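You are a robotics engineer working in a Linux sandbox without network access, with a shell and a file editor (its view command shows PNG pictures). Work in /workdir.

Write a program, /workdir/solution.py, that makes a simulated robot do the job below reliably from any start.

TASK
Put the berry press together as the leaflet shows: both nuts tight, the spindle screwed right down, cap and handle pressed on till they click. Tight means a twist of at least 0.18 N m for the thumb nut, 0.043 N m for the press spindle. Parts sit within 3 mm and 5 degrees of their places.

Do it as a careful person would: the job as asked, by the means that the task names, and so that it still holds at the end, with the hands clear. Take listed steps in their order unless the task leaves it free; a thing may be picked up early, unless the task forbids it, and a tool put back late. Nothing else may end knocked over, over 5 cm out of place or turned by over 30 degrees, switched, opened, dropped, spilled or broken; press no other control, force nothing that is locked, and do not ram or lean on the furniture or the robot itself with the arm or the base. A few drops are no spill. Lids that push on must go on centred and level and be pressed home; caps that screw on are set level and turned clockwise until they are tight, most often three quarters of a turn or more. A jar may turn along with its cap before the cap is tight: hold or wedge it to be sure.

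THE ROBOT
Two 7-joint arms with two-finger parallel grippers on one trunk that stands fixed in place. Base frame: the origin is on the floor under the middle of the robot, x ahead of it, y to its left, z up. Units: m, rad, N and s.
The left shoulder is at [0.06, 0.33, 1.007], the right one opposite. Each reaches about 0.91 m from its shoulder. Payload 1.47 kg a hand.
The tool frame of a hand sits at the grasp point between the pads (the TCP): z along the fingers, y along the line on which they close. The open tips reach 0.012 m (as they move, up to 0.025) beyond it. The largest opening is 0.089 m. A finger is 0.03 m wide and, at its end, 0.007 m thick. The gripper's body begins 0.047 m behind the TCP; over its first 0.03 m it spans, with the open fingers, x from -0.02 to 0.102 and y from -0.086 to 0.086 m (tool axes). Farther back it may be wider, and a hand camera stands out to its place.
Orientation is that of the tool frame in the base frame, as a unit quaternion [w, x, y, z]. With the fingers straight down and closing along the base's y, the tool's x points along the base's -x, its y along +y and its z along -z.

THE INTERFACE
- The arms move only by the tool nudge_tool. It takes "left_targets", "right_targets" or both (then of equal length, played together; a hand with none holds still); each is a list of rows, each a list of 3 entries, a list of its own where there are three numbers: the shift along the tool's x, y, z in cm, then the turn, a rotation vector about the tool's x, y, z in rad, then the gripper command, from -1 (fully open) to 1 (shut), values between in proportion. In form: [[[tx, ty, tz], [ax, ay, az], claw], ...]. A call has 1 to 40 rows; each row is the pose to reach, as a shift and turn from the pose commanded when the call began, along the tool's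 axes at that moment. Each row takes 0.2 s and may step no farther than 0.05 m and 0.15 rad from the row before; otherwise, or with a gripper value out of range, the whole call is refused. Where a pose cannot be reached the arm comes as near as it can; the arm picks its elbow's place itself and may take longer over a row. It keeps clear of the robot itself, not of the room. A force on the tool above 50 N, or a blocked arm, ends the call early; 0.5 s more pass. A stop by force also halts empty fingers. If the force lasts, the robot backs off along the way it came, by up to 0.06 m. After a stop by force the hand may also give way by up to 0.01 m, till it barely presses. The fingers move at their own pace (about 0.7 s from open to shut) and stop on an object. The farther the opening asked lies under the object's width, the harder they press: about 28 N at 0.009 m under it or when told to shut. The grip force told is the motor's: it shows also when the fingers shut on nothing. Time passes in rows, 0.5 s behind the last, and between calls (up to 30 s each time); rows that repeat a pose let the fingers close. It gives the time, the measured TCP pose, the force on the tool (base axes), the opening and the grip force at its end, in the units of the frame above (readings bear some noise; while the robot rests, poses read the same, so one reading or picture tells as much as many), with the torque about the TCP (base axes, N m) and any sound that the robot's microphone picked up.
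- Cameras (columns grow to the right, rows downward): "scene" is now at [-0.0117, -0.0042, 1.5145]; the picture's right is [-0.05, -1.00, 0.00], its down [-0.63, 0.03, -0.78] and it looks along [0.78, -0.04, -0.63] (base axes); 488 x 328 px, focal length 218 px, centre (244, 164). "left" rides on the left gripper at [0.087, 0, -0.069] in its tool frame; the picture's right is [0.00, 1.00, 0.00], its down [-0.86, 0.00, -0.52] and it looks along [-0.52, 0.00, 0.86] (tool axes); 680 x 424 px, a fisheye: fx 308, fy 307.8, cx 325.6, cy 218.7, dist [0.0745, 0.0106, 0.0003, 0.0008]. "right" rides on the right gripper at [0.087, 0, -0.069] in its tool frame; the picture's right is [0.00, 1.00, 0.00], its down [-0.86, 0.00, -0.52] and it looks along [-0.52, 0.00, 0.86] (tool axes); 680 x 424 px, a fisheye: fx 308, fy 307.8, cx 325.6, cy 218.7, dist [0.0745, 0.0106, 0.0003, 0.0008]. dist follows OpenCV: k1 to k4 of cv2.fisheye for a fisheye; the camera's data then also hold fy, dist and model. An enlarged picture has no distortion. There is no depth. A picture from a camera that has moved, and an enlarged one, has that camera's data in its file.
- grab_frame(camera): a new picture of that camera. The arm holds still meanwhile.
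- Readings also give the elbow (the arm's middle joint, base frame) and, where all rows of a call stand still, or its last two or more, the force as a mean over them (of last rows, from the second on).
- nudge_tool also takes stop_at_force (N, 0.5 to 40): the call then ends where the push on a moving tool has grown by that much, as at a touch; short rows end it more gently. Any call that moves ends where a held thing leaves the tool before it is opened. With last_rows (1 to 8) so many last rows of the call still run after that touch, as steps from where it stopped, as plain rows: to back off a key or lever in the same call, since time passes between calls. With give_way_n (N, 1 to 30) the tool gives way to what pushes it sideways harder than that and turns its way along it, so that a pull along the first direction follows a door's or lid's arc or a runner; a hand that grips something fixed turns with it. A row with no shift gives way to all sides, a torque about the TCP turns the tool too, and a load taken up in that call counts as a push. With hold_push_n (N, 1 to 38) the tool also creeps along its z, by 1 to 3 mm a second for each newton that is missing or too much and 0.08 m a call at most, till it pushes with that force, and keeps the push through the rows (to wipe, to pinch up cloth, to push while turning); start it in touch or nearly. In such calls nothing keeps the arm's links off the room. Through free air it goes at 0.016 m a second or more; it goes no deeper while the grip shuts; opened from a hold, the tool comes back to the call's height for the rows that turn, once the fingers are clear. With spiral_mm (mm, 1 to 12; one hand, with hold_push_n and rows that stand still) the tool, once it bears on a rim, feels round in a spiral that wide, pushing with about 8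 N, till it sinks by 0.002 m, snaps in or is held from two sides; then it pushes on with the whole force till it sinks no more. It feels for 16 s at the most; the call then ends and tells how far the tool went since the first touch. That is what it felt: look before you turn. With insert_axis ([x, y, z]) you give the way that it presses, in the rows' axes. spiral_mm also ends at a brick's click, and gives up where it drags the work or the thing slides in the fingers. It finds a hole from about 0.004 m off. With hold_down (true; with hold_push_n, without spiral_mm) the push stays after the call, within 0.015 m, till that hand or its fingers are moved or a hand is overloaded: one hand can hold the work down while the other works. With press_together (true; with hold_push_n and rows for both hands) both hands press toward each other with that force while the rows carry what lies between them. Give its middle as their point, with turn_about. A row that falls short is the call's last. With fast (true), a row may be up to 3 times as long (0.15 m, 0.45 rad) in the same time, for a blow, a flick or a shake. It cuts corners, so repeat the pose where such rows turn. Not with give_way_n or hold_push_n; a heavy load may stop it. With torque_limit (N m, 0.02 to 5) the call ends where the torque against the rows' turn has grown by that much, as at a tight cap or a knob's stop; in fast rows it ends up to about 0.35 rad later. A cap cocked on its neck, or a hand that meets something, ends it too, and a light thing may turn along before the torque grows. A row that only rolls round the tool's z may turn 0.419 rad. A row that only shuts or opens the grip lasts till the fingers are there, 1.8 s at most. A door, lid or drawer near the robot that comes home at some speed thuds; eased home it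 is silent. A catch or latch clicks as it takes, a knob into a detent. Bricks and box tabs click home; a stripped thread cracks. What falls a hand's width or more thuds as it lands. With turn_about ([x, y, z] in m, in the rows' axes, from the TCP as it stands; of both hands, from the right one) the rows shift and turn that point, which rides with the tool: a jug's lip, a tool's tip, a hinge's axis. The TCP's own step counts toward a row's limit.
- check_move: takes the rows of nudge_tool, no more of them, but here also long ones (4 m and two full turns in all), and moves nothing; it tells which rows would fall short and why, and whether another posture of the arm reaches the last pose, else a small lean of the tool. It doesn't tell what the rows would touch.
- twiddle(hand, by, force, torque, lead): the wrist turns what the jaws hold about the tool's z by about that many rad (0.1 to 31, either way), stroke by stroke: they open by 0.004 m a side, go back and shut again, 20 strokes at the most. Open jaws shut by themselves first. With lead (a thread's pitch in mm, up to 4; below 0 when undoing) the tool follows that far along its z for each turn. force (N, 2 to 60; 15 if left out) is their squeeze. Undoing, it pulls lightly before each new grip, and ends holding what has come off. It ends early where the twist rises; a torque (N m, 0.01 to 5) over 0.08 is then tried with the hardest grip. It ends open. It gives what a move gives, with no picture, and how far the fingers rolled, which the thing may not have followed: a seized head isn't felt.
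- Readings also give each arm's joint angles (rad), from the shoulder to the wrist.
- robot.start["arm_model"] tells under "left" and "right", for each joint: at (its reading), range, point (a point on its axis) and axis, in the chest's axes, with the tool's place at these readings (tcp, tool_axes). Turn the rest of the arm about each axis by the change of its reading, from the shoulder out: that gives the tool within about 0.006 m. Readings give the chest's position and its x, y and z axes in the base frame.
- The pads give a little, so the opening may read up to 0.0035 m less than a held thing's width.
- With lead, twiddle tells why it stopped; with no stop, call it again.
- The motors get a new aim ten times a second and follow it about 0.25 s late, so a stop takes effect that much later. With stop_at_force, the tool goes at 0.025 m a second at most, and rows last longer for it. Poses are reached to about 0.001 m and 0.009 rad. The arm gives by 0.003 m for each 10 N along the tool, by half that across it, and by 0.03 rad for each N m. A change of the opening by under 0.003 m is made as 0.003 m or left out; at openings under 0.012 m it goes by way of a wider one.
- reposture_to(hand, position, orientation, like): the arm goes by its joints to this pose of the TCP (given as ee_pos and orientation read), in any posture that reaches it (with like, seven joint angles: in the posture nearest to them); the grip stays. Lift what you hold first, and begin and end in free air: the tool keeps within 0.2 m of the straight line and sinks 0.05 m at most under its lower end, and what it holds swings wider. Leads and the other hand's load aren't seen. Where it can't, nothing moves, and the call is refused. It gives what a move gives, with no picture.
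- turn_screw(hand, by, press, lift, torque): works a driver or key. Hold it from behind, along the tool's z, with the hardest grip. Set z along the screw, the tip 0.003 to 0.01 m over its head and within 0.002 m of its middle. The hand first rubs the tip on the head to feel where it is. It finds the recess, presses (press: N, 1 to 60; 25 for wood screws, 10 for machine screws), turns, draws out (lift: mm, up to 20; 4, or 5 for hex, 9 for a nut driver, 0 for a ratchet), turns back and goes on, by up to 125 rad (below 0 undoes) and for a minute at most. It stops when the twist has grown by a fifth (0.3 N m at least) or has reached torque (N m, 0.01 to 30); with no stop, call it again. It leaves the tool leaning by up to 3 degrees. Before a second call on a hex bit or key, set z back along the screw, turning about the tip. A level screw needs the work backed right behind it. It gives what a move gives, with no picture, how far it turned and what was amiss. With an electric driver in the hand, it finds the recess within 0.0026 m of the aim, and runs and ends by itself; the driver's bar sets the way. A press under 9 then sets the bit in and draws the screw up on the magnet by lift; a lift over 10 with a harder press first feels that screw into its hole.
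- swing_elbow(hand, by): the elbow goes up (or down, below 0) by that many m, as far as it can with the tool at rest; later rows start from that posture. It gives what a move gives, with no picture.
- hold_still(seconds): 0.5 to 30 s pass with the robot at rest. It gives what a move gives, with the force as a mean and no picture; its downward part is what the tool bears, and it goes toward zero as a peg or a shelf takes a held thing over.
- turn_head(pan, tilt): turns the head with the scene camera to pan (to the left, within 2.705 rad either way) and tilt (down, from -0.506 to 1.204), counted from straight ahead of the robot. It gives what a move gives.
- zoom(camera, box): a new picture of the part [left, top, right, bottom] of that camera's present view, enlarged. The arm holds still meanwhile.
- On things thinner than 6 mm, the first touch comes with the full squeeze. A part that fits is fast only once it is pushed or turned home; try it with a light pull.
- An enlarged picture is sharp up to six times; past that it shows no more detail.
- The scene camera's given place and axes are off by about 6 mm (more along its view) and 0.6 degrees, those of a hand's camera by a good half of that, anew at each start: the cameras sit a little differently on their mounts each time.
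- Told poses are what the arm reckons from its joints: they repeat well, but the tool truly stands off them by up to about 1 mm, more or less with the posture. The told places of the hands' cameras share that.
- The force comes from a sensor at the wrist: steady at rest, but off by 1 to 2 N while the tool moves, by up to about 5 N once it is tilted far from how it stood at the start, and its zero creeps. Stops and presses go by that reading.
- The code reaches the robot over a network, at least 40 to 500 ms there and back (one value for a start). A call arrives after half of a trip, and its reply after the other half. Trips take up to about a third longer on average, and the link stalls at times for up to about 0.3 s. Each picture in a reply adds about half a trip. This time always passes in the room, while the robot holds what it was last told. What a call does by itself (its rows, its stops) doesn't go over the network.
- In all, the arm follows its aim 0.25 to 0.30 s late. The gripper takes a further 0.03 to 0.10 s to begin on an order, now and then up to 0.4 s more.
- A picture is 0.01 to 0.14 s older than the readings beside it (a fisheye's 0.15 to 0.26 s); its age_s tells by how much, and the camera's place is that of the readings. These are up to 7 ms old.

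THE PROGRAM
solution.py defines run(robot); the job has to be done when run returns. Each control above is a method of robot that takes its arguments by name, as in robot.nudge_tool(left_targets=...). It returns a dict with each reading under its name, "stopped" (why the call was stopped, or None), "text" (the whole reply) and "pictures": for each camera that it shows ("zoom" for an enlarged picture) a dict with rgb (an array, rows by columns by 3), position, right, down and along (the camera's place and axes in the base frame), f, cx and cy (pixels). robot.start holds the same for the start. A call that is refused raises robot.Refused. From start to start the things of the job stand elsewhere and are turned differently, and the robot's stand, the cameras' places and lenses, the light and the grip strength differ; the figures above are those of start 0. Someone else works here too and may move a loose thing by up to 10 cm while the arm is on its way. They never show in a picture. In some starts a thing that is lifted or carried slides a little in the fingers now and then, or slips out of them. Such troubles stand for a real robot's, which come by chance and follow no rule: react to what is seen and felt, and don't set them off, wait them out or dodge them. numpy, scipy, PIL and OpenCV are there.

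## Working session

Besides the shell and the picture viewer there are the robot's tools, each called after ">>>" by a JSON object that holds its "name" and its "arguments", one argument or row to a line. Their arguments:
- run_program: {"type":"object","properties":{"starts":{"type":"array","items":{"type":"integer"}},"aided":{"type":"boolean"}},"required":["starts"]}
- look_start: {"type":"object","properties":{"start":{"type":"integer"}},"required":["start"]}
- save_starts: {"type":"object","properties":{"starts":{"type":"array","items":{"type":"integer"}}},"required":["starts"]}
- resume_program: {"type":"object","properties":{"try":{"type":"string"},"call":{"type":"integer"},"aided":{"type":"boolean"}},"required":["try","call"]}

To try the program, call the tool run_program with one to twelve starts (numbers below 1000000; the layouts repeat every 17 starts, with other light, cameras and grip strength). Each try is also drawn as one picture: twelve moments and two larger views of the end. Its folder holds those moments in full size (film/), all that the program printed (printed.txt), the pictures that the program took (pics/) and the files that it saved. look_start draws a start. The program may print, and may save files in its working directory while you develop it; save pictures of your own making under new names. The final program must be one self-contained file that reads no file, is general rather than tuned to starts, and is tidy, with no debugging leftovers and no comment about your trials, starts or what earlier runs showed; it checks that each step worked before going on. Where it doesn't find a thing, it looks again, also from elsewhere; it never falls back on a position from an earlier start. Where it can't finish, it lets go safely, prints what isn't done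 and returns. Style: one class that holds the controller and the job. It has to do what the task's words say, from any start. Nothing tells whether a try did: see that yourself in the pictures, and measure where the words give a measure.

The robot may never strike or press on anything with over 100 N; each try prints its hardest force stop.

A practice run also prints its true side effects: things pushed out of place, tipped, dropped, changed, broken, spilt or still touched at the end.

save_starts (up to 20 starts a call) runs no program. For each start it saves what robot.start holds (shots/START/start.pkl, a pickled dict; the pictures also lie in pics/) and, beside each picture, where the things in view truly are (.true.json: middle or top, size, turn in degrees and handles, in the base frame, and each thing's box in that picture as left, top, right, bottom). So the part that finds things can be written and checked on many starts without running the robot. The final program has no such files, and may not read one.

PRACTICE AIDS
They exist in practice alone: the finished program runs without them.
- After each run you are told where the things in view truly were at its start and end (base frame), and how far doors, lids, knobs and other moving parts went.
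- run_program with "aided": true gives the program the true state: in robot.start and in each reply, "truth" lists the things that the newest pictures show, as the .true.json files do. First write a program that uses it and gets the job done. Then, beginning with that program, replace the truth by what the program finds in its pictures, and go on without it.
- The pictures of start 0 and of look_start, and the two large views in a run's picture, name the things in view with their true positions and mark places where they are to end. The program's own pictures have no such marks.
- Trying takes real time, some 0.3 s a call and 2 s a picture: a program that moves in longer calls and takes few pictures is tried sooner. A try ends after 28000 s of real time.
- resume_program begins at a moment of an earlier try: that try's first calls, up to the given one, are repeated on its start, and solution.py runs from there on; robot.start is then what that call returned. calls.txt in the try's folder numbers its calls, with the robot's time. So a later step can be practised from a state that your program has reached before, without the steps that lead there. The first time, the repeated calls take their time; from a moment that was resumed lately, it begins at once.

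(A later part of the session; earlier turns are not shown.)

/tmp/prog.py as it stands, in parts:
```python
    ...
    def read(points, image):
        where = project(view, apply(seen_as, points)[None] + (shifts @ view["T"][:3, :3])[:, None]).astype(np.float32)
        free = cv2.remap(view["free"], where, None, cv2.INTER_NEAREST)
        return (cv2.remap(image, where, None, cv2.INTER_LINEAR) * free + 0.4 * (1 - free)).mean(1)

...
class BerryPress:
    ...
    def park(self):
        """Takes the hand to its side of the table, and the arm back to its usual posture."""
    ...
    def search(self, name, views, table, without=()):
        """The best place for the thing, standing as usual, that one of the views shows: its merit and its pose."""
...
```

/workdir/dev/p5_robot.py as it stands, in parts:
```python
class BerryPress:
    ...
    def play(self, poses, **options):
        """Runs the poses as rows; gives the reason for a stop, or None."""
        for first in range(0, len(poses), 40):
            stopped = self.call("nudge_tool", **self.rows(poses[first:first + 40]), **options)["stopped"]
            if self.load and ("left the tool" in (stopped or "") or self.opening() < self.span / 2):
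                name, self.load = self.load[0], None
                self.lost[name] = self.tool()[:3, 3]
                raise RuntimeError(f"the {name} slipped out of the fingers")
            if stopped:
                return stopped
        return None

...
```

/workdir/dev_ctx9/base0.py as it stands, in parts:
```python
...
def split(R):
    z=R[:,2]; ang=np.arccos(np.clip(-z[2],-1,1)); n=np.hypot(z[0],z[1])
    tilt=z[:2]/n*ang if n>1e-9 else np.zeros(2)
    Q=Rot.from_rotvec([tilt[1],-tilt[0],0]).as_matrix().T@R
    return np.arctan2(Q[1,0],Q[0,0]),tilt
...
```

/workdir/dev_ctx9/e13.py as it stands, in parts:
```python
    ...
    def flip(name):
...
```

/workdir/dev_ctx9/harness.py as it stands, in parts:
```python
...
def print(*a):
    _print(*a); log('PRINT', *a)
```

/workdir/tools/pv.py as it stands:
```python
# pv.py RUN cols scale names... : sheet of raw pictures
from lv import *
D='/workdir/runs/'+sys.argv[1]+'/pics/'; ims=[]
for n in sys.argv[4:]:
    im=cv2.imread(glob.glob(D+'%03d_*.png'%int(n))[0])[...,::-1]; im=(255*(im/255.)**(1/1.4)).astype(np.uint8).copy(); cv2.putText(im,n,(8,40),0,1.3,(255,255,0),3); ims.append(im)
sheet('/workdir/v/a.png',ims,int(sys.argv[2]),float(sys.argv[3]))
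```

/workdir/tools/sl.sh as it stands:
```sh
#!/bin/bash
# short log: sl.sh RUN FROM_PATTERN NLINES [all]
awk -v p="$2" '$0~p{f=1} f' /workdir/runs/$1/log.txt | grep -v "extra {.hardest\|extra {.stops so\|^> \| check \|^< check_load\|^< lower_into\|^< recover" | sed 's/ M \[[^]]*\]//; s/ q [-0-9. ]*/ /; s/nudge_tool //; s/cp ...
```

```bash
cd /workdir && cat > tools/qscan.py <<'EOF'
import re,glob,sys,numpy as np
lim=np.array([[-3.05,3.05],[-2.02,2.06],[-3.05,3.05],[-.05,3.16],[-3.05,3.05],[-1.66,3.1],[-3.05,3.05]])
for f in sorted(sum((glob.glob('/workdir/runs/%s/log.txt'%p) for p in sys.argv[1:]),[])):
    step='';out={};flip={}
    for l in open(f):
        if l.startswith('====='): step=l[6:].strip().replace('put ','').replace('the ','').replace(' in','').replace(' on','').replace(' ','')[:9]
        m=re.match(r'  #(\d+) t=\d+ \w+ (left|right) .* q ((?:-?\d\.\d ?){7})',l)
        if m:
            q=np.array(m[3].split(),float); near=np.flatnonzero(np.minimum(q-lim[:,0],lim[:,1]-q)<0.12)
            for j in near:
                if j!=6: out.setdefault(m[2][0]+str(j+1),[]).append(m[1])
            if abs(q[0])>1.7: flip.setdefault(m[2][0],[]).append(step)
    if out or flip: print(f.split('/')[-2],{k:(len(v),v[0]) for k,v in out.items()},{k:(len(v),v[0],v[-1]) for k,v in flip.items()})
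EOF
tools/py tools/qscan.py '02[0-9]_*' '030*'; grep "^  #.*\(nudge\|repost\).* left" runs/030_start106/log.txt | sed 's/nudge_tool //; s/ F .* op [-0-9.]* / /; s/{.*}//' | cut -c1-100 | awk 'NR<=34' | tail -24
```

```text
020_start35 {'r5': (10, '458'), 'r6': (1, '561')} {'l': (6, 'ram', 'screwspin'), 'r': (4, 'screwspin', 'screwspin')}
021_start36 {} {'r': (1, 'screwspin', 'screwspin')}
021_start37 {'l1': (3, '229')} {'l': (52, 'sieve', 'presscap')}
024_start64 {} {'r': (2, '', ''), 'l': (1, '', '')}
024_start65 {} {'r': (2, '', '')}
024_start66 {} {'l': (10, '', ''), 'r': (4, '', '')}
024_start67 {} {'r': (1, '', ''), 'l': (18, '', '')}
025_start68 {} {'l': (1, 'hoop', 'hoop')}
025_start71 {'l1': (2, '232')} {'l': (43, 'sieve', 'presscap')}
025_start72 {} {'r': (5, 'screwspin', 'screwspin')}
025_start74 {} {'r': (2, 'screwspin', 'screwspin')}
027_start82 {} {'l': (1, 'stave6', 'stave6')}
027_start83 {} {'r': (9, 'screwspin', 'screwspin')}
027_start85 {} {'l': (5, 'hoop', 'hoop')}
027_start91 {} {'r': (3, 'lookovert', 'lookovert')}
030_start106 {'l1': (13, '116')} {'l': (98, 'stave1', 'ram'), 'r': (12, 'screwspin', 'screwspin')}
  #35 t=100 left n=14  pos [418.6, 461.4, 1097.4] q 0.9 -0.6 -0.9 2.0 -0.5 1.6 0.1
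  #57 t=153 left n=17  pos [554.3, -5.4, 889.6] q 1.2 0.6 -0.7 1.6 0.5 1.1 -0.1
  #59 t=155 left n=4  pos [554.7, -5.3, 844.8] q 1.1 0.7 -0.7 1.6 0.5 1.0 -0.1
  #60 t=157 left n=7  pos [554.8, -6.5, 828.9] q 1.1 0.7 -0.7 1.6 0.5 1.0 -0.1 STOP row 7 (left hand
  #61 t=158 left n=2  pos [555.0, -6.0, 828.8] q 1.1 0.7 -0.7 1.6 0.5 1.0 -0.1
  #62 t=160 left n=4  pos [554.9, -6.2, 828.8] q 1.1 0.7 -0.7 1.6 0.5 1.0 -0.1
  #63 t=164 left n=16  pos [510.7, -65.6, 828.7] q 1.2 0.7 -0.7 1.6 0.5 1.0 0.0
  #64 t=165 left n=4  pos [509.5, -67.1, 828.8] q 1.2 0.7 -0.6 1.6 0.5 1.0 0.0
  #65 t=167 left n=2  pos [509.5, -67.1, 829.0] q 1.2 0.7 -0.6 1.6 0.5 1.0 0.0
  #66 t=168 left n=5  pos [508.4, -69.8, 900.0] q 1.2 0.6 -0.7 1.6 0.4 1.1 0.1
  #68 t=173 left n=14  pos [420.1, 461.4, 1098.1] q 1.0 -0.7 -0.9 2.0 -0.5 1.6 0.1
  #81 t=199 left n=16  pos [504.6, -46.5, 889.0] q 1.3 0.6 -0.7 1.7 0.4 1.1 0.0
  #83 t=201 left n=4  pos [504.2, -47.1, 845.0] q 1.3 0.6 -0.7 1.7 0.5 1.0 -0.0
  #84 t=203 left n=7  pos [505.1, -46.2, 828.8] q 1.3 0.6 -0.7 1.7 0.5 1.0 -0.0 STOP row 7 (left han
  #85 t=204 left n=2  pos [504.5, -46.9, 828.8] q 1.3 0.6 -0.7 1.7 0.5 1.0 -0.0
  #86 t=205 left n=4  pos [504.4, -47.1, 828.8] q 1.3 0.6 -0.7 1.7 0.5 1.0 -0.0
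  #87 t=207 left n=5  pos [504.1, -50.4, 828.6] q 1.3 0.7 -0.7 1.7 0.5 1.0 0.0
  #88 t=208 left n=4  pos [504.2, -50.2, 828.6] q 1.3 0.6 -0.7 1.7 0.5 1.0 0.0
  #89 t=210 left n=2  pos [503.9, -51.1, 829.4] q 1.3 0.6 -0.7 1.7 0.5 1.0 0.0 STOP row 2 (left hand
  #90 t=211 left n=5  pos [503.8, -50.8, 899.2] q 1.3 0.5 -0.7 1.6 0.4 1.1 0.1
  #92 t=215 left n=14  pos [419.8, 462.5, 1097.5] q 1.0 -0.7 -0.9 2.0 -0.5 1.6 0.1
  #110 t=243 left n=11  pos [633.0, 418.7, 907.3] q 2.1 -0.9 -1.8 1.6 -0.9 1.4 -0.9
  #112 t=244 left n=3  pos [633.9, 416.6, 878.0] q 2.1 -0.9 -1.9 1.6 -0.9 1.3 -0.9
  #113 t=246 left n=7  pos [633.1, 418.1, 847.7] q 2.1 -1.0 -1.9 1.7 -1.0 1.3 -0.9
```

```bash
cd /workdir && cat > solution.py <<'EOF'
def run(robot):
    print({k: v for k, v in robot.start.items() if k not in ("pictures", "arm_model", "text") and not k.startswith(("chest", "head", "right_"))})
    print(robot.start["text"][:500])
EOF
cat > tools/qflip.py <<'EOF'
import re,glob,sys,numpy as np
for f in sorted(sum((glob.glob('/workdir/runs/%s/log.txt'%p) for p in sys.argv[1:]),[])):
    last={};out=[];park={}
    for l in open(f):
        m=re.match(r'  #(\d+) t=\d+ (\w+) (left|right) .*pos \[([^]]*)\].* q ((?:-?\d\.\d ?){7})',l)
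        if m:
            q=np.array(m[5].split(),float);h=m[3];p=np.array(m[4].split(','),float).round()
            if abs(p[0]-420)<5 and abs(abs(p[1])-462)<5: park.setdefault(h[0],q[:3].tolist())
            if h in last and abs(q[0])>1.7>=abs(last[h][0][0]): out.append('%s#%s %s %s>%s %s'%(h[0],m[1],last[h][1].astype(int),last[h][0][:3],p.astype(int),q[:3]))
            last[h]=q,p
    print(f.split('/')[-2][-3:],park,*out[:2])
EOF
tools/py tools/qflip.py '025*' '027*' '030*' 021_start37 | sed 's/  */ /g' | cut -c1-230; tools/sl.sh 030_start106 "#83 " 12 all
```

```text
t37 {'r': [0.1, -0.3, -0.4], 'l': [0.1, -0.3, -0.4]} l#66 [723 125 832] [ 0.7 1.1 -0.8]>[443 100 870] [ 1.8 0.2 -1.3] l#72 [444 98 837] [ 1.6 0.3 -1.1]>[443 98 886] [ 1.8 0.1 -1.3]
t68 {'r': [0.2, -0.4, -0.5], 'l': [0.1, -0.3, -0.4]} l#214 [ 490 344 1083] [ 0.8 -0.3 -0.8]>[532 322 921] [ 1.8 -0.7 -1.6]
t69 {'r': [0.5, -0.4, -0.7], 'l': [-0.1, -0.3, -0.2]}
t70 {'r': [0.1, -0.3, -0.4], 'l': [0.1, -0.3, -0.4]}
t71 {'r': [0.5, -0.4, -0.7], 'l': [0.1, -0.3, -0.4]} l#67 [723 126 832] [ 0.7 1.1 -0.8]>[440 95 871] [ 1.8 0.2 -1.2] l#74 [441 98 836] [ 1.7 0.3 -1.1]>[441 97 886] [ 1.8 0.1 -1.3]
t72 {'r': [0.1, -0.3, -0.4], 'l': [-0.2, -0.3, -0.1]} r#372 [ 466 -252 822] [ 1.7 -0.4 -1.5]>[ 478 -241 796] [ 2.1 -0.5 -1.8]
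t73 {'r': [-0.1, -0.3, -0.2], 'l': [-0.1, -0.3, -0.2]}
t74 {'r': [0.2, -0.4, -0.4], 'l': [-0.1, -0.3, -0.2]} r#373 [ 454 -230 796] [-1.5 -0.4 1.7]>[ 469 -231 771] [-1.8 -0.5 2. ]
t75 {'r': [0.4, -0.4, -0.6], 'l': [-0.3, -0.3, -0.0]}
t76 {'r': [0.2, -0.4, -0.4], 'l': [-0.3, -0.3, -0.1]}
t77 {'r': [0.5, -0.4, -0.7], 'l': [0.1, -0.3, -0.4]}
t78 {'r': [-0.1, -0.3, -0.2], 'l': [0.7, -0.5, -0.8]}
t79 {'r': [-0.0, -0.3, -0.3], 'l': [0.0, -0.3, -0.3]}
t80 {'r': [0.2, -0.4, -0.5], 'l': [-0.3, -0.3, -0.0]}
t81 {'r': [0.1, -0.3, -0.4], 'l': [-0.3, -0.3, -0.0]}
t82 {'r': [0.2, -0.4, -0.5], 'l': [-0.2, -0.3, -0.1]} l#188 [657 377 870] [-0.6 0.4 0.4]>[ 420 462 1097] [-2.4 0.5 2.3]
t83 {'r': [0.4, -0.4, -0.6], 'l': [-0.3, -0.3, -0.1]} r#286 [ 341 -142 812] [ 1.6 -0.6 -1.3]>[ 358 -128 790] [ 1.9 -0.6 -1.6]
t84 {'r': [0.4, -0.4, -0.6], 'l': [-0.1, -0.3, -0.2]}
t85 {'r': [-0.0, -0.3, -0.3], 'l': [0.7, -0.5, -0.8]} l#198 [513 8 944] [ 1.6 0.8 -1.4]>[508 257 844] [ 2.3 -0.3 -2. ]
t88 {'r': [-0.1, -0.3, -0.2], 'l': [0.1, -0.3, -0.4]}
t91 {'r': [0.1, -0.3, -0.4], 'l': [-0.1, -0.3, -0.2]} r#98 [ 539 -13 1059] [-0.2 0.6 1.2]>[ 419 -462 1100] [-2.3 0.6 2.3] r#147 [ 539 -13 1059] [-0.2 0.6 1.2]>[ 421 -462 1098] [-2.3 0.6 2.3]
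101 {'r': [0.2, -0.4, -0.5], 'l': [-0.1, -0.3, -0.2]}
106 {'r': [0.2, -0.4, -0.4], 'l': [0.5, -0.4, -0.6]} l#110 [ 420 462 1098] [ 1. -0.7 -0.9]>[633 419 907] [ 2.1 -0.9 -1.8] l#244 [496 353 825] [ 1.6 -0.9 -1.7]>[557 55 951] [ 2.6 -0.9 -1.7]
  #83 t=201 left n=4  pos [504.2, -47.1, 845.0] F [-0.5, 0.2, 0.1] op 8.0 
  #84 t=203 left n=7 {'sf': 5} pos [505.1, -46.2, 828.8] F [-0.1, -0.1, 0.3] op 8.0 STOP row 7 (left hand): asked
  #85 t=204 left n=2  pos [504.5, -46.9, 828.8] F [-1.0, -1.8, -0.2] op 3.8 
  #86 t=205 left n=4  pos [504.4, -47.1, 828.8] F [0.8, 11.0, 1.5] op 3.8 
  #87 t=207 left n=5  pos [504.1, -50.4, 828.6] F [3.0, 17.0, 3.0] op 3.8 
  #88 t=208 left n=4  pos [504.2, -50.2, 828.6] F [2.7, 5.7, -0.1] op 3.8 
  #89 t=210 left n=2  pos [503.9, -51.1, 829.4] F [-0.5, 0.0, 0.0] op 12.8 STOP row 2 (left hand): the force on the tool passed its limit at 50 N (the readings are from after the stop)
  #90 t=211 left n=5  pos [503.8, -50.8, 899.2] F [-0.2, 0.1, -0.1] op 7.0 
  #91 picture 22 left f=315
    locate pan 0.95
< locate True pan [528.1 7.2 739.9 yaw -0.7 tilt 0.0] d [-1.34 0.60 -0.38 | 0.02 0.09 0.80]
< pull_pan  pan [528.1 7.2 739.9 yaw -0.7 tilt 0.0] d [-1.40 -2.97 0.54 | -0.10 -0.13 0.90]
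```

>>> {"name": "resume_program", "arguments": {
  "try": "029_start106",
  "call": 206
}}

```text
start 106: the program ran to its end; ended at 405 s after 0 calls; force stops 0; side effects: press stave7 is still touched; picture: runs/033_start106/film.png
truly, at the start (base frame, m): press pan middle [0.58, 0.037, 0.851], turned -2.0 degrees; spout sieve middle [0.8, -0.37, 0.76], turned 168.0 degrees; oak stave middle [0.634, 0.417, 0.793], turned -75.0 degrees; oak stave middle [0.647, 0.367, 0.793], turned -75.0 degrees; oak stave middle [0.661, 0.317, 0.793], turned -75.0 degrees; oak stave middle [0.674, 0.266, 0.793], turned -75.0 degrees; oak stave middle [0.692, 0.433, 0.793], turned -75.0 degrees; oak stave middle [0.705, 0.382, 0.793], turned -75.0 degrees; oak stave middle [0.719, 0.332, 0.793], turned -75.0 degrees; oak stave middle [0.732, 0.282, 0.793], turned -75.0 degrees; basket hoop middle [0.496, 0.296, 0.754], turned 74.0 degrees; press ram middle [0.505, 0.482, 0.791], turned 15.0 degrees; press yoke middle [0.878, -0.299, 0.753], turned -12.0 degrees; thrust cap middle [0.446, -0.181, 0.746], turned -73.0 degrees; thumb nut middle [0.741, -0.211, 0.748], turned 126.0 degrees; thumb nut middle [0.655, -0.278, 0.748], turned 172.0 degrees
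truly, at the end (base frame, m): press pan middle [0.523, -0.015, 0.851], turned -1.0 degrees; spout sieve middle [0.522, -0.102, 0.804], turned -147.0 degrees; oak stave middle [0.501, -0.053, 0.839], turned -23.0 degrees; oak stave middle [0.472, -0.022, 0.839], turned -68.0 degrees; oak stave middle [0.574, 0.018, 0.839], turned -69.0 degrees; oak stave middle [0.503, 0.049, 0.839], turned 22.0 degrees; oak stave middle [0.473, 0.02, 0.839], turned -113.0 degrees; oak stave middle [0.573, -0.024, 0.839], turned -113.0 degrees; oak stave middle [0.552, -0.033, 0.972], turned -154.0 degrees; oak stave middle [0.732, 0.282, 0.793], turned -75.0 degrees; basket hoop middle [0.496, 0.296, 0.754], turned 74.0 degrees; press ram middle [0.505, 0.482, 0.791], turned 15.0 degrees; press yoke middle [0.878, -0.299, 0.753], turned -12.0 degrees; thrust cap middle [0.446, -0.181, 0.746], turned -73.0 degrees; thumb nut middle [0.741, -0.211, 0.748], turned 126.0 degrees; thumb nut middle [0.655, -0.278, 0.748], turned 172.0 degrees
{'stopped': None, 't': 405.3, 'left_ee_pos': [0.5517, -0.0334, 1.0252], 'left_orientation': [0.003, -0.223, 0.975, -0.002], 'left_ft_force': [-0.6, 0.0, 0.0], 'left_torque': [0.0, -0.08, 0.01], 'left_opening': 0.0099, 'left_grip_force': 28.0, 'left_joint angles': [3.053, -1.038, -1.541, 1.148, -1.093, 1.798, -1.566], 'left_elbow': [0.3148, 0.3001, 1.1572], 'left hand out of reach, approached as far as the arm can': 'row 16 (row 16: joint 1 at its end (1 is at the shoulder); short by 0.021 m and 0.07 rad)', "left joints allow a turn about the tool's z of": [1.396, -4.538]}
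t: 405.3
left_ee_pos: [0.5517, -0.0334, 1.0252]
left_orientation: [0.003, -0.223, 0.975, -0.002]
left_ft_force: [-0.6, 0.0, 0.0]
left_torque: [0.0, -0.08, 0.01]
left_opening: 0.0099
left_grip_force: 28.0
left_joint angles: [3.053, -1.038, -1.541, 1.148, -1.093, 1.798, -1.566]
left_elbow: [0.3148, 0.3001, 1.1572]
left hand out of reach, approached as far as the arm can: row 16 (row 16: joint 1 at its end (1 is at the shoulder); short by 0.021 m and 0.07 rad)
right_ee_pos: [0.4201, -0.4611, 1.0978
```

```bash
cd /workdir && cat > /tmp/t.py <<'EOF'
import re,glob
for f in sorted(glob.glob('/workdir/runs/02[0-9]*/log.txt')+glob.glob('/workdir/runs/030*/log.txt')):
    L=open(f).read().splitlines(); stack=[]; step=''
    for i,l in enumerate(L):
        if l.startswith('====='): step=l[6:]; stack=[]
        if l.startswith('> '): stack.append(l[2:].split()[0])
        if l.startswith('< ') and stack: stack.pop()
        if 'extra' in l and 'out of reach' in l:
            m=re.match(r'  #(\d+) t=\d+ (\w+) (\w+) n=(\d+).*pos (\[[^]]*\])',L[i-1])
            print(f.split('/')[-2][:3]+f.split('/')[-2][9:],step[:14],'/'.join(stack[-2:]),m and (m[1],m[3][0],m[4],m[5]),re.search(r"can': '([^']*)",l)[1].replace('(1 is at the shoulder)','')[:100] if re.search(r"can': '([^']*)",l) else l[:200])
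EOF
tools/py /tmp/t.py | cut -c1-200; cat runs/0[23]*/log.txt | grep -o "extra {'[^']*'" | sort | uniq -c
```

```text
030106 put stave 6 in lower_into ('191', 'l', '20', '[580.8, -9.4, 1027.2]') row 15 (row 15: joint 1 at its end ; short by 0.006 m and 0.017 rad)
030106 put stave 7 in lower_into ('207', 'l', '21', '[551.0, -32.9, 1027.6]') row 16 (row 16: joint 1 at its end ; short by 0.008 m and 0.035 rad)
030106 put stave 8 in take ('216', 'l', '21', '[548.9, -43.1, 1001.6]') row 2 (row 2: joint 1 at its end ; short by 0.007 m and 0.0 rad)
    214 extra {'fingers rolled'
    883 extra {'hardest press of base, trunk or arm so far'
    143 extra {'heard'
      3 extra {'left hand out of reach, approached as far as the arm can'
    434 extra {'stops so far'
     10 extra {'the left tool went since the first touch'
      1 extra {'the right forearm leant on something, up to 11 N'
      1 extra {'the right forearm leant on something, up to 12 N'
      1 extra {'the right forearm leant on something, up to 15 N'
      1 extra {'the right forearm leant on something, up to 19 N'
      1 extra {'the right forearm leant on something, up to 20 N'
      1 extra {'the right forearm leant on something, up to 23 N'
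      1 extra {'the right forearm leant on something, up to 25 N'
      1 extra {'the right forearm leant on something, up to 28 N'
      1 extra {'the right forearm leant on something, up to 34 N'
      1 extra {'the right forearm leant on something, up to 49 N'
      1 extra {'the right forearm leant on something, up to 55 N'
      1 extra {'the right forearm leant on something, up to 7 N'
      1 extra {'the right forearm leant on something, up to 8 N'
      3 extra {'the right tool went since the first touch'
      2 extra {'the right wrist leant on something, up to 10 N'
      2 extra {'the right wrist leant on something, up to 11 N'
      1 extra {'the right wrist leant on something, up to 113 N'
      4 extra {'the right wrist leant on something, up to 12 N'
      1 extra {'the right wrist leant on something, up to 13 N'
      4 extra {'the right wrist leant on something, up to 14 N'
      2 extra {'the right wrist leant on something, up to 15 N'
      4 extra {'the right wrist leant on something, up to 16 N'
      1 extra {'the right wrist leant on something, up to 17 N'
      2 extra {'the right wrist leant on something, up to 18 N'
      6 extra {'the right wrist leant on something, up to 19 N'
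      5 extra {'the right wrist leant on something, up to 20 N'
      2 extra {'the right wrist leant on something, up to 22 N'
      1 extra {'the right wrist leant on something, up to 23 N'
      3 extra {'the right wrist leant on something, up to 24 N'
      1 extra {'the right wrist leant on something, up to 25 N'
      2 extra {'the right wrist leant on something, up to 26 N'
      5 extra {'the right wrist leant on something, up to 28 N'
      1 extra {'the right wrist leant on something, up to 29 N'
      2 extra {'the right wrist leant on something, up to 30 N'
      2 extra {'the right wrist leant on something, up to 32 N'
      1 extra {'the right wrist leant on something, up to 33 N'
      1 extra {'the right wrist leant on something, up to 34 N'
      1 extra {'the right wrist leant on something, up to 36 N'
      2 extra {'the right wrist leant on something, up to 4 N'
      1 extra {'the right wrist leant on something, up to 40 N'
      1 extra {'the right wrist leant on something, up to 41 N'
      2 extra {'the right wrist leant on something, up to 42 N'
      1 extra {'the right wrist leant on something, up to 45 N'
      1 extra {'the right wrist leant on something, up to 49 N'
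      4 extra {'the right wrist leant on something, up to 5 N'
      1 extra {'the right wrist leant on something, up to 50 N'
      2 extra {'the right wrist leant on something, up to 52 N'
      1 extra {'the right wrist leant on something, up to 53 N'
      1 extra {'the right wrist leant on something, up to 54 N'
      1 extra {'the right wrist leant on something, up to 56 N'
      1 extra {'the right wrist leant on something, up to 57 N'
      2 extra {'the right wrist leant on something, up to 58 N'
      4 extra {'the right wrist leant on something, up to 6 N'
      1 extra {'the right wrist leant on something, up to 66 N'
      1 extra {'the right wrist leant on something, up to 67 N'
      5 extra {'the right wrist leant on something, up to 7 N'
      1 extra {'the right wrist leant on something, up to 71 N'
      1 extra {'the right wrist leant on something, up to 8 N'
      1 extra {'the right wrist leant on something, up to 87 N'
      7 extra {'the right wrist leant on something, up to 9 N'
```

>>> {"name": "resume_program", "arguments": {
  "try": "029_start101",
  "call": 313
}}

```text
start 101: the program ran to its end; ended at 874 s after 0 calls; force stops 0; side effects: press nut2 on the floor; press pan is still touched; picture: runs/034_start101/film.png
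truly, at the start (base frame, m): press pan middle [0.591, -0.028, 0.851], turned -84.0 degrees; spout sieve middle [0.751, -0.154, 0.76], turned -46.0 degrees; oak stave middle [0.628, 0.314, 0.793], turned -96.0 degrees; oak stave middle [0.622, 0.262, 0.793], turned -96.0 degrees; oak stave middle [0.617, 0.21, 0.793], turned -96.0 degrees; oak stave middle [0.611, 0.159, 0.793], turned -96.0 degrees; oak stave middle [0.688, 0.307, 0.793], turned -96.0 degrees; oak stave middle [0.682, 0.256, 0.793], turned -96.0 degrees; oak stave middle [0.677, 0.204, 0.793], turned -96.0 degrees; oak stave middle [0.671, 0.152, 0.793], turned -96.0 degrees; basket hoop middle [0.476, 0.228, 0.754], turned -148.0 degrees; press ram middle [0.456, 0.421, 0.791], turned 153.0 degrees; press yoke middle [0.693, -0.291, 0.753], turned -87.0 degrees; thrust cap middle [0.419, -0.232, 0.746], turned -144.0 degrees; thumb nut middle [0.589, -0.352, 0.748], turned 4.0 degrees; thumb nut middle [0.454, -0.392, 0.748], turned -31.0 degrees
truly, at the end (base frame, m): press pan middle [0.536, -0.009, 0.851], turned -83.0 degrees; spout sieve middle [0.451, -0.018, 0.804], turned -24.0 degrees; oak stave middle [0.534, -0.06, 0.839], turned 164.0 degrees; oak stave middle [0.564, 0.046, 0.839], turned -16.0 degrees; oak stave middle [0.597, 0.02, 0.839], turned -61.0 degrees; oak stave middle [0.522, 0.041, 0.839], turned 29.0 degrees; oak stave middle [0.497, 0.008, 0.839], turned 74.0 degrees; oak stave middle [0.576, -0.055, 0.839], turned 29.0 degrees; oak stave middle [0.602, -0.023, 0.839], turned 75.0 degrees; oak stave middle [0.501, -0.034, 0.839], turned 119.0 degrees; basket hoop middle [0.55, -0.008, 0.887], turned -171.0 degrees; press ram middle [0.55, -0.008, 0.863], turned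 99.0 degrees; press yoke middle [0.55, -0.007, 0.943], turned 97.0 degrees; thrust cap middle [0.55, -0.008, 0.912], turned -122.0 degrees; thumb nut middle [0.561, -0.106, 0.958], turned 31.0 degrees; press spindle middle [0.644, -0.22, 0.751], turned 43.0 degrees
{'stopped': 'the grip shut on nothing', 't': 873.5, 'left_ee_pos': [0.418, 0.4612, 1.0958], 'left_orientation': [0.002, 1.0, 0.003, 0.003], 'left_ft_force': [-0.3, -0.1, 0.4], 'left_mean force': [-0.25, -0.08, 0.39], 'left_torque': [0.01, -0.03, 0.01], 'left_opening': 0.0, 'left_grip_force': 19.4, 'left_joint angles': [0.407, -0.415, -0.599, 1.998, -0.225, 1.491, -0.129], 'left_elbow': [-0.0011, 0.388, 1.2929], 'heard': 'thud, thud, thud', 'fingers rolled': 2.618, 'strokes': 2}
t: 873.5
left_ee_pos: [0.418, 0.4612, 1.0958]
left_orientation: [0.002, 1.0, 0.003, 0.003]
left_ft_force: [-0.3, -0.1, 0.4]
left_mean force: [-0.25, -0.08, 0.39]
left_torque: [0.01, -0.03, 0.01]
left_opening: 0.0
left_grip_force: 19.4
left_joint angles: [0.407, -0.415, -0.599, 1.998, -0.225, 1.491, -0.129]
left_elbow: [-0.0011, 0.388, 1.2929]
right_ee_pos: [0.538, 0.0937, 0.9861]
right_orientation: [-0.001, 0.838, 0.545, -0.004]
right_ft_force: [-1.4, -0.6, 0.8]
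right_mean force: [-1.24, -0.56,
```

```bash
cd /workdir; grep -c "leant on" runs/0[23]*/log.txt | grep -v ":0"; cat > solution.py <<'EOF'
def run(robot):
    print({k: v for k, v in robot.start.items() if k not in ("pictures", "arm_model", "text") and not k.startswith(("chest", "head", "left_"))})
    robot.zoom(camera="right", box=[250, 150, 400, 300])
    robot.zoom(camera="scene", box=[170, 60, 270, 160])
EOF
tools/py tools/pv.py 029_start101 3 0.62 324 330 331 347 354 355; sed -n '/^# Screws/,/^$/p; /^SEATS/,/^$/p; /^HOLDS/,/^$/p' dev/p2_parts.py; grep -n '"nut"\|nut=' dev/p2_parts.py | head; tools/sl.sh 030_start101 "===== screw nut 2" 32 all
```

```text
runs/024_start64/log.txt:26
runs/024_start65/log.txt:37
runs/024_start66/log.txt:29
runs/024_start67/log.txt:19
SEATS = dict(sieve=("pan", [at(0, -SPOUT, 44)], 15),
             stave=("pan", SLOTS, 21),
             hoop=("pan", [at(z=133.5)], 14),
             ram=("pan", [at(z=FLOOR)], 91),
             cap=("ram", [at(z=94.5)], 7),
             yoke=("pan", [at(z=190.5)], 32),
             nut=("pan", [at(POST, 0, 219), at(-POST, 0, 219)], 3),
             spindle=("yoke", [at(z=6)], 19),
             handle=("yoke", [at(z=53)], 8))
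STANDS = dict(stave=("rack", RACK_SLOTS, 22), spindle=("block", [at(z=4)], 30))
STAVES, NUTS = [f"stave {number}" for number in range(1, 9)], ["nut 1", "nut 2"]

# Screws: the thread's lead (mm), the twist to tighten with (N m), and the height (mm) in the pan when tight.
THREADS = dict(nut=(1.25, 0.27, 211.5), spindle=(4, 0.08, 179.7))

HOLDS = dict(sieve=[(at(z=33.6), 16, 19), (at(z=6.5), 22, 18)],
             stave=[(at(z=87, degrees=90), 10, 15), (at(z=78), 34, 12)],
             hoop=[(at(0, 53.2, 26) @ pose(turn=(-0.18, 0, 0)), 5.6, 19),
                   (at(0, 66, 3) @ pose(turn=(0.3, 0, 0)) @ UPSIDE_DOWN, 9, 19)],
             ram=[(at(z=88), 32.6, 12), (at(z=45), 32.6, 12)],
             cap=[(at(z=6), 39.1, 19.3)],
             yoke=[(at(z=12), 40, 14.5), (at(42, 0, 10), 23.6, 16), (at(68, 0, 10), 23.6, 16),
                   (at(42, 0, 9.3) @ ON_SIDE, 18.6, 16)],
             nut=[(at(z=11), 30, 17.5), (at(z=11, degrees=-30), 30, 17.5), (at(z=2.5, degrees=-30), 17.6, 22.5)],
             spindle=[(at(z=55), 25, 18), (at(z=30), 11.5, 18), (at(z=36) @ ON_SIDE, 72.1, 12)],
             handle=[(at(z=8), 24, 18.5), (at(55, 0, 9.5), 17.8, 18), (at(55, 0, 9.5) @ ON_SIDE, 17, 18)])
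LEANS = dict(sieve=20, stave=20, ram=20, yoke=20)
129:              nut=nut_model(), spindle=spindle_model(), handle=handle_model())
134:MODELS["nut"]["bulk"], MODELS["bowl"]["bulk"] = [tube(15, 6, 17), tube(9, 0, 6)], MODELS["pan"]["solids"]
151:         "nut": [(EYE, 60), (UPSIDE_DOWN, 60), (tipped(90, 30), 360), (tipped(45, 30), 360)],
162:             nut=("pan", [at(POST, 0, 219), at(-POST, 0, 219)], 3),
169:THREADS = dict(nut=(1.25, 0.27, 211.5), spindle=(4, 0.08, 179.7))
181:SYMMETRY = dict(sieve=0, stave=180, hoop=0, ram=0, cap=0, yoke=180, nut=60, spindle=0, handle=180)
199:             nut=[(at(z=11), 30, 17.5), (at(z=11, degrees=-30), 30, 17.5), (at(z=2.5, degrees=-30), 17.6, 22.5)],
===== screw nut 2 on
  #281 t=766 right n=16  pos [451.4, -391.9, 828.9] F [-1.1, -0.5, 0.5] op 38.8 
  #282 picture 69 right f=1704
    locate nut 2 0.71
< locate True nut 2 [454.5 -392.2 740.0 yaw -30.6 tilt 0.0] d [1.42 -0.19 -0.10 | 0.00 0.00 0.73]
  #283 t=769 right n=3  pos [454.4, -391.7, 798.6] F [-1.0, -0.6, 0.5] op 38.8 
  #284 t=771 right n=7 {'sf': 5} pos [454.8, -391.8, 768.9] F [-1.1, -0.3, 0.3] op 38.8 
  #285 t=773 right n=2  pos [454.6, -392.7, 769.0] F [-1.0, -0.5, 0.7] op 29.9 
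< take  held [-0.30 0.00 29.03 | 180.00 -0.00 0.00]
  #286 t=776 right n=9 {'sf': 18} pos [454.8, -392.4, 808.5] F [-1.0, -0.7, 0.0] op 29.9 
  #287 t=778 right n=5  pos [477.6, -255.8, 808.8] F [-0.9, -0.5, 0.0] op 29.9 
  #288 t=782 right n=17  pos [537.7, 93.3, 1007.6] F [-1.2, -0.7, 0.1] op 29.9 
  #289 picture 70 right f=1187
    load 0 [0.45 -0.09 -0.40 | -0.03 -0.35 0.04] 0.53
    load 0.08 [0.66 -0.08 -0.64 | -0.04 -0.34 0.04] 0.55
    load 0.08 [0.19 0.01 9.69 | -0.06 0.01 0.00] 0.27
    load 0.08 [0.09 0.01 9.81 | -0.10 0.01 0.04] 0.27
  #290 picture 71 right f=568
    locate pan 0.84
< locate True pan [550.7 -7.2 739.2 yaw -83.3 tilt 0.3] d [-0.02 0.56 -0.25 | 0.51 0.05 -0.16]
  #291 t=785 right n=4  pos [538.6, 91.6, 998.3] F [-1.2, -0.6, -0.1] op 29.9 
  #292 t=788 right n=11 {'sf': 4} pos [538.8, 91.7, 986.1] F [-0.8, -0.5, 0.5] op 29.9 STOP row 8 (right hand): asked
OFF nut 2 True [-0.03 0.05 -1.62 | 0.03 -0.22 -0.20]
  #293 t=852 twiddle right n=0 {'by': 25, 'lead': 1.25, 'force': 15, 'torque': 0.27} pos [538.4, 91.1, 983.1] F [-0.9, -0.4, 0.3] op 44.9 
     extra {'fingers rolled': 18.326, 'strokes': 7}
  #294 t=914 twiddle right n=0 {'by': 25, 'lead': 1.25, 'force': 15, 'torque': 0.27} pos [538.5, 91.5, 982.0] F [-1.1, -0.6, 0.3] op 44.9 
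     extra {'fingers rolled': 15.882, 'strokes': 6}
  #295 t=950 twiddle right n=0 {'by': 25, 'lead': 1.25, 'force': 15, 'torque': 0.27} pos [538.0, 91.7, 981.0] F [-1.1, -0.6, 0.2] op 45.2 STOP the twist at the wrist rose to the torque asked
     extra {'fingers rolled': 3.613, 'strokes': 4}
  #296 t=951 right n=4  pos [537.9, 91.5, 1031.0] F [-1.1, -0.6, 0.2] op 45.2 
  #297 t=954 right n=6  pos [538.9, 92.5, 1011.7] F [-1.1, -0.6, 0.3] op 0.0 
  #298 t=955 right n=3  pos [538.8, 91.6, 1000.6] F [-1.1, -0.6, 0.4] op 0.0 
```

View /workdir/v/a.png

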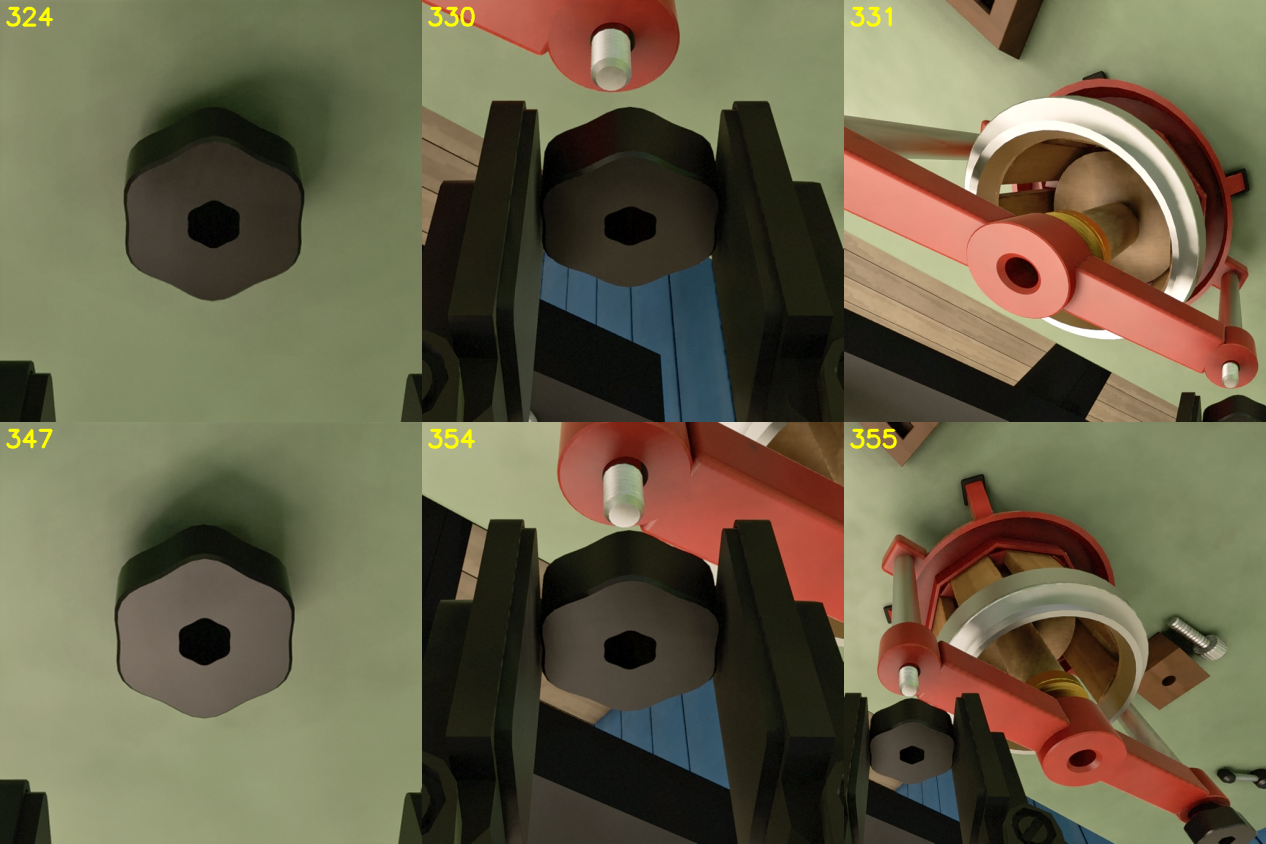

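>>> {"name": "resume_program", "arguments": {
  "try": "029_start101",
  "call": 312
}}

```text
start 101: the program ran to its end; ended at 854 s after 2 calls; force stops 0; side effects: press nut2 is still touched; picture: runs/035_start101/film.png
truly, at the start (base frame, m): press pan middle [0.591, -0.028, 0.851], turned -84.0 degrees; spout sieve middle [0.751, -0.154, 0.76], turned -46.0 degrees; oak stave middle [0.628, 0.314, 0.793], turned -96.0 degrees; oak stave middle [0.622, 0.262, 0.793], turned -96.0 degrees; oak stave middle [0.617, 0.21, 0.793], turned -96.0 degrees; oak stave middle [0.611, 0.159, 0.793], turned -96.0 degrees; oak stave middle [0.688, 0.307, 0.793], turned -96.0 degrees; oak stave middle [0.682, 0.256, 0.793], turned -96.0 degrees; oak stave middle [0.677, 0.204, 0.793], turned -96.0 degrees; oak stave middle [0.671, 0.152, 0.793], turned -96.0 degrees; basket hoop middle [0.476, 0.228, 0.754], turned -148.0 degrees; press ram middle [0.456, 0.421, 0.791], turned 153.0 degrees; press yoke middle [0.693, -0.291, 0.753], turned -87.0 degrees; thrust cap middle [0.419, -0.232, 0.746], turned -144.0 degrees; thumb nut middle [0.589, -0.352, 0.748], turned 4.0 degrees; thumb nut middle [0.454, -0.392, 0.748], turned -31.0 degrees
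truly, at the end (base frame, m): press pan middle [0.536, -0.009, 0.851], turned -83.0 degrees; spout sieve middle [0.451, -0.018, 0.804], turned -24.0 degrees; oak stave middle [0.534, -0.06, 0.839], turned 164.0 degrees; oak stave middle [0.564, 0.046, 0.839], turned -16.0 degrees; oak stave middle [0.597, 0.02, 0.839], turned -61.0 degrees; oak stave middle [0.522, 0.041, 0.839], turned 29.0 degrees; oak stave middle [0.497, 0.008, 0.839], turned 74.0 degrees; oak stave middle [0.576, -0.055, 0.839], turned 29.0 degrees; oak stave middle [0.602, -0.023, 0.839], turned 75.0 degrees; oak stave middle [0.501, -0.034, 0.839], turned 119.0 degrees; basket hoop middle [0.55, -0.008, 0.887], turned -171.0 degrees; press ram middle [0.55, -0.008, 0.863], turned 99.0 degrees; press yoke middle [0.55, -0.007, 0.943], turned 97.0 degrees; thrust cap middle [0.55, -0.008, 0.912], turned -122.0 degrees; thumb nut middle [0.561, -0.107, 0.958], turned 31.0 degrees; thumb nut middle [0.538, 0.093, 0.969], turned 37.0 degrees
{'stopped': "stopped in row 7 (right hand): the force on the tool changed by as much as was asked; the commanded pose now lies on the row's line, as far along as the tool got", 't': 852.8, 'right_ee_pos': [0.5393, 0.0928, 0.9859], 'right_orientation': [0.001, 0.951, 0.311, -0.004], 'right_ft_force': [-1.0, -0.6, -3.7], 'right_torque': [0.07, -0.06, -0.04], 'right_opening': 0.0299, 'right_grip_force': 27.7, 'right_joint angles': [0.527, 0.649, 0.325, 1.103, -0.194, 1.428, 0.187], 'right_elbow': [0.239, -0.2068, 1.21], "right joints allow a turn about the tool's z of": [2.967, -3.491], 'stopped in row 7 (right hand)': "the force on the tool changed by as much as was asked; the commanded pose now lies on the row's line, as far along as the tool got"}
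```

```bash
cd /workdir && cat > tools/nutscan.py <<'EOF'
import re,glob,sys,numpy as np
for f in sorted(sum((glob.glob('/workdir/runs/%s/log.txt'%p) for p in sys.argv[1:]),[])):
    t=open(f).read(); out=[]
    for m in re.finditer(r'===== screw nut \d on(.*?)CHECKPOINT',t,re.S):
        s=m[1]; P=lambda l:np.array(re.search(r'pos \[([^]]*)\]',l)[1].split(','),float)
        L=s.splitlines(); i=[k for k,l in enumerate(L) if l.startswith('OFF')]; tw=[l for l in L if 'twiddle' in l and 'pos' in l]
        if not i or not tw: continue
        a=P([l for l in L[:i[-1]] if 'pos' in l][-1]); z=float(L[i[-1]].split('|')[0].split()[-1]); e=P(tw[-1])
        loc=[l for l in L[:i[-1]] if l.startswith('< locate True pan')][-1]; sup=[l for l in L[:i[-1]] if 'locate pan ' in l and l.startswith('    ')][-1].split()[-1]
        out.append('n%d z%.1f dxy %.1f,%.1f s%s tilt %s d[%s]'%(len(i),z,*(e-a)[:2],sup,re.search(r'tilt ([\d.]*)',loc)[1],' '.join('%.1f'%float(v) for v in re.search(r'd \[([^|]*)',loc)[1].split()[:2]) if ' d [' in loc else ''))
    print(f.split('/')[-2][-3:],' | '.join(out))
EOF
tools/py tools/nutscan.py '025*' '027*' '030*'; sed -n '/^def nut_model/,/^$/p; /^def pan_model/,/^def /p' dev/p2_parts.py
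```

```text
t68 
t69 
t70 
t71 
t72 
t73 
t74 
t75 
def pan_model():
    solids = [tube(88.9, 50, 68.5, 84.8, paint="red"), tube(85, 40, 54, paint="red"), tube(64, 54, 70, paint="red"),
              tube(15.9, 38, 58.4, 12.8, at(0, -SPOUT), paint="red")]
    edges = [ring(88.9, 68.5, arc=(-78, 258), count=90), ring(84.8, 68.5, arc=(-78, 258), dark=-1, count=90),
             ring(15.9, 58.4, at(0, -SPOUT), arc=(150, 390)), ring(12.8, 58.4, at(0, -SPOUT), dark=-1)]
    limbs = []
    for k in range(8):
        edges += [line((5, side, FLOOR), (39, side, FLOOR), at(degrees=45 * k), dark=(0, -side, 0)) for side in (1, -1)]
        wall = at(degrees=22.5 + 45 * k)
        edges += [line((64.3, -24, FLOOR - 0.3), (64.3, 24, FLOOR - 0.3), wall, dark=(1, 0, 0)),
                  line((49.1, -16, FLOOR), (49.1, 16, FLOOR), wall, dark=(1, 0, 0))]
    for post in at(POST), at(-POST):
        solids += [tube(8, 70, SHOULDER, 0, post, paint="steel"), tube(4, SHOULDER, STUD, 0, post, paint="steel"),
                   slab(13, 12, 48, 68, post, paint="red")]
        edges += [ring(8, SHOULDER, post, dark=1, count=24), ring(3, STUD, post, count=16)]
        limbs += [limb(3.9, 192, 220, post, count=10), limb(8, 80, 185, post, count=10)]
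    solids += [slab(20, 8.5, 0, 40, at(degrees=45 + 90 * k) @ at(87), "red") for k in range(4)]
    return model(solids, edges, limbs)


def leaflet_model():
def nut_model():
    a = np.radians(np.arange(0, 360, 6))
    rim = np.c_[np.cos(a), np.sin(a), 0 * a] * (14.25 + 0.71 * np.cos(6 * a))[:, None]
    along = np.roll(rim, -1, 0) - np.roll(rim, 1, 0)
    edges = [samples(rim + UP * z, along, -unit(rim), EYE) for z in (6.6, 16.2)]
    return model([tube(13.6, 6.4, 16.4, paint="black"), tube(8.8, 0, 6.4, paint="black")],
                 edges + [ring(4.1, 17, count=16), ring(8.9, 0.4, count=24), ring(5.3, 0, dark=-1, count=24)],
                 [limb(14.4, 6.6, 16.2, dark=-1, count=4)])
Traceback (most recent call last):
  File "/workdir/tools/nutscan.py", line 9, in <module>
    loc=[l for l in L[:i[-1]] if l.startswith('< locate True pan')][-1]; sup=[l for l in L[:i[-1]] if 'locate pan ' in l and l.startswith('    ')][-1].split()[-1]
        ~~~~~~~~~~~~~~~~~~~~~~~~~~~~~~~~~~~~~~~~~~~~~~~~~~~~~~~~~~~^^^^
IndexError: list index out of range
```

```bash
cd /workdir && cat > solution.py <<'EOF'
import numpy as np
def run(robot):
    def go(tag, rows, **k):
        r = robot.nudge_tool(right_targets=rows, **k)
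        print(tag, np.round(np.array(r["right_ee_pos"]) * 1000, 1).tolist(), r["right_ft_force"], r["right_torque"], "q7 %.2f" % r["right_joint angles"][6], (r["stopped"] or "")[:16], r.get("heard") or "")
        return r
    for k in range(4):
        r = go("turn", [[[0, 0, 0.007 * n], [0, 0, 0.35 * n], 1] for n in (1, 2)])
        go("pull", [[[0, 0, -0.1 * n], [0, 0, 0], 1] for n in (1, 2, 3)], stop_at_force=9)
        go("down", [[[0, 0, 0.15 * n], [0, 0, 0], 1] for n in range(1, 5)], stop_at_force=4)
EOF
sed -i 's/loc=\[l for l in L\[:i\[-1\]\] if l.startswith(.< locate True pan.)\]\[-1\]/loc=[l for l in L[:i[-1]] if l.startswith("< locate") and "True pan" in l][-1]/' tools/nutscan.py; tools/py tools/nutscan.py '027*' '030*'
```

```text
t76 n1 z-1.4 dxy -1.2,0.2 s0.81 tilt 0.2 d[0.8 -0.2] | n1 z-0.7 dxy -0.4,-0.7 s0.86 tilt 0.2 d[-0.6 -0.2]
t77 n1 z-0.9 dxy -0.4,-0.6 s0.87 tilt 0.3 d[-0.0 -0.0] | n1 z-1.4 dxy 0.7,0.9 s0.84 tilt 0.2 d[0.9 0.6]
t78 n1 z-1.8 dxy 0.6,1.2 s0.88 tilt 0.3 d[0.5 0.5] | n1 z-2.2 dxy -0.4,-0.3 s0.84 tilt 0.1 d[0.7 -0.8]
t79 n1 z-2.3 dxy 0.0,0.2 s0.86 tilt 0.2 d[0.1 -0.1] | n1 z-0.7 dxy -0.4,0.4 s0.90 tilt 0.2 d[-0.1 -0.3]
t80 n1 z-0.5 dxy -1.0,-0.6 s0.88 tilt 0.1 d[0.2 -0.0] | n1 z-1.0 dxy 0.3,-0.2 s0.84 tilt 0.3 d[0.8 -1.1]
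t81 n1 z-1.4 dxy 0.4,0.0 s0.84 tilt 0.2 d[0.6 0.1] | n1 z-1.0 dxy 0.8,0.0 s0.89 tilt 0.2 d[-0.7 0.3]
t82 n1 z-0.6 dxy -0.6,1.1 s0.85 tilt 0.2 d[-0.2 -0.2] | n1 z-0.3 dxy 0.4,0.3 s0.80 tilt 0.4 d[0.1 0.0]
t83 n1 z-1.4 dxy -0.6,-0.7 s0.83 tilt 0.2 d[-0.0 -0.1] | n1 z2.6 dxy -0.9,-0.6 s0.79 tilt 0.2 d[-0.1 -0.0]
t84 n1 z-1.3 dxy -0.7,-0.6 s0.82 tilt 0.1 d[-0.1 0.2] | n1 z-1.6 dxy -0.4,-0.6 s0.78 tilt 0.3 d[-0.1 -0.4]
t85 n1 z-0.0 dxy 0.0,0.0 s0.83 tilt 0.4 d[-0.5 -0.1] | n1 z2.8 dxy 0.7,0.7 s0.82 tilt 0.3 d[0.7 0.7]
t88 n1 z-1.3 dxy -1.1,-0.6 s0.86 tilt 0.2 d[-0.2 -0.3] | n1 z-1.2 dxy -0.6,0.8 s0.86 tilt 0.2 d[-0.9 0.7]
t91 
101 n1 z-1.4 dxy -0.5,-0.9 s0.83 tilt 0.3 d[0.1 -0.1] | n1 z-1.6 dxy -0.8,0.0 s0.84 tilt 0.3 d[-0.0 0.6]
106 n1 z0.1 dxy -0.6,-0.6 s0.88 tilt 0.2 d[-0.5 0.8] | n1 z-0.9 dxy 0.0,-0.6 s0.82 tilt 0.4 d[0.5 -1.4]
```

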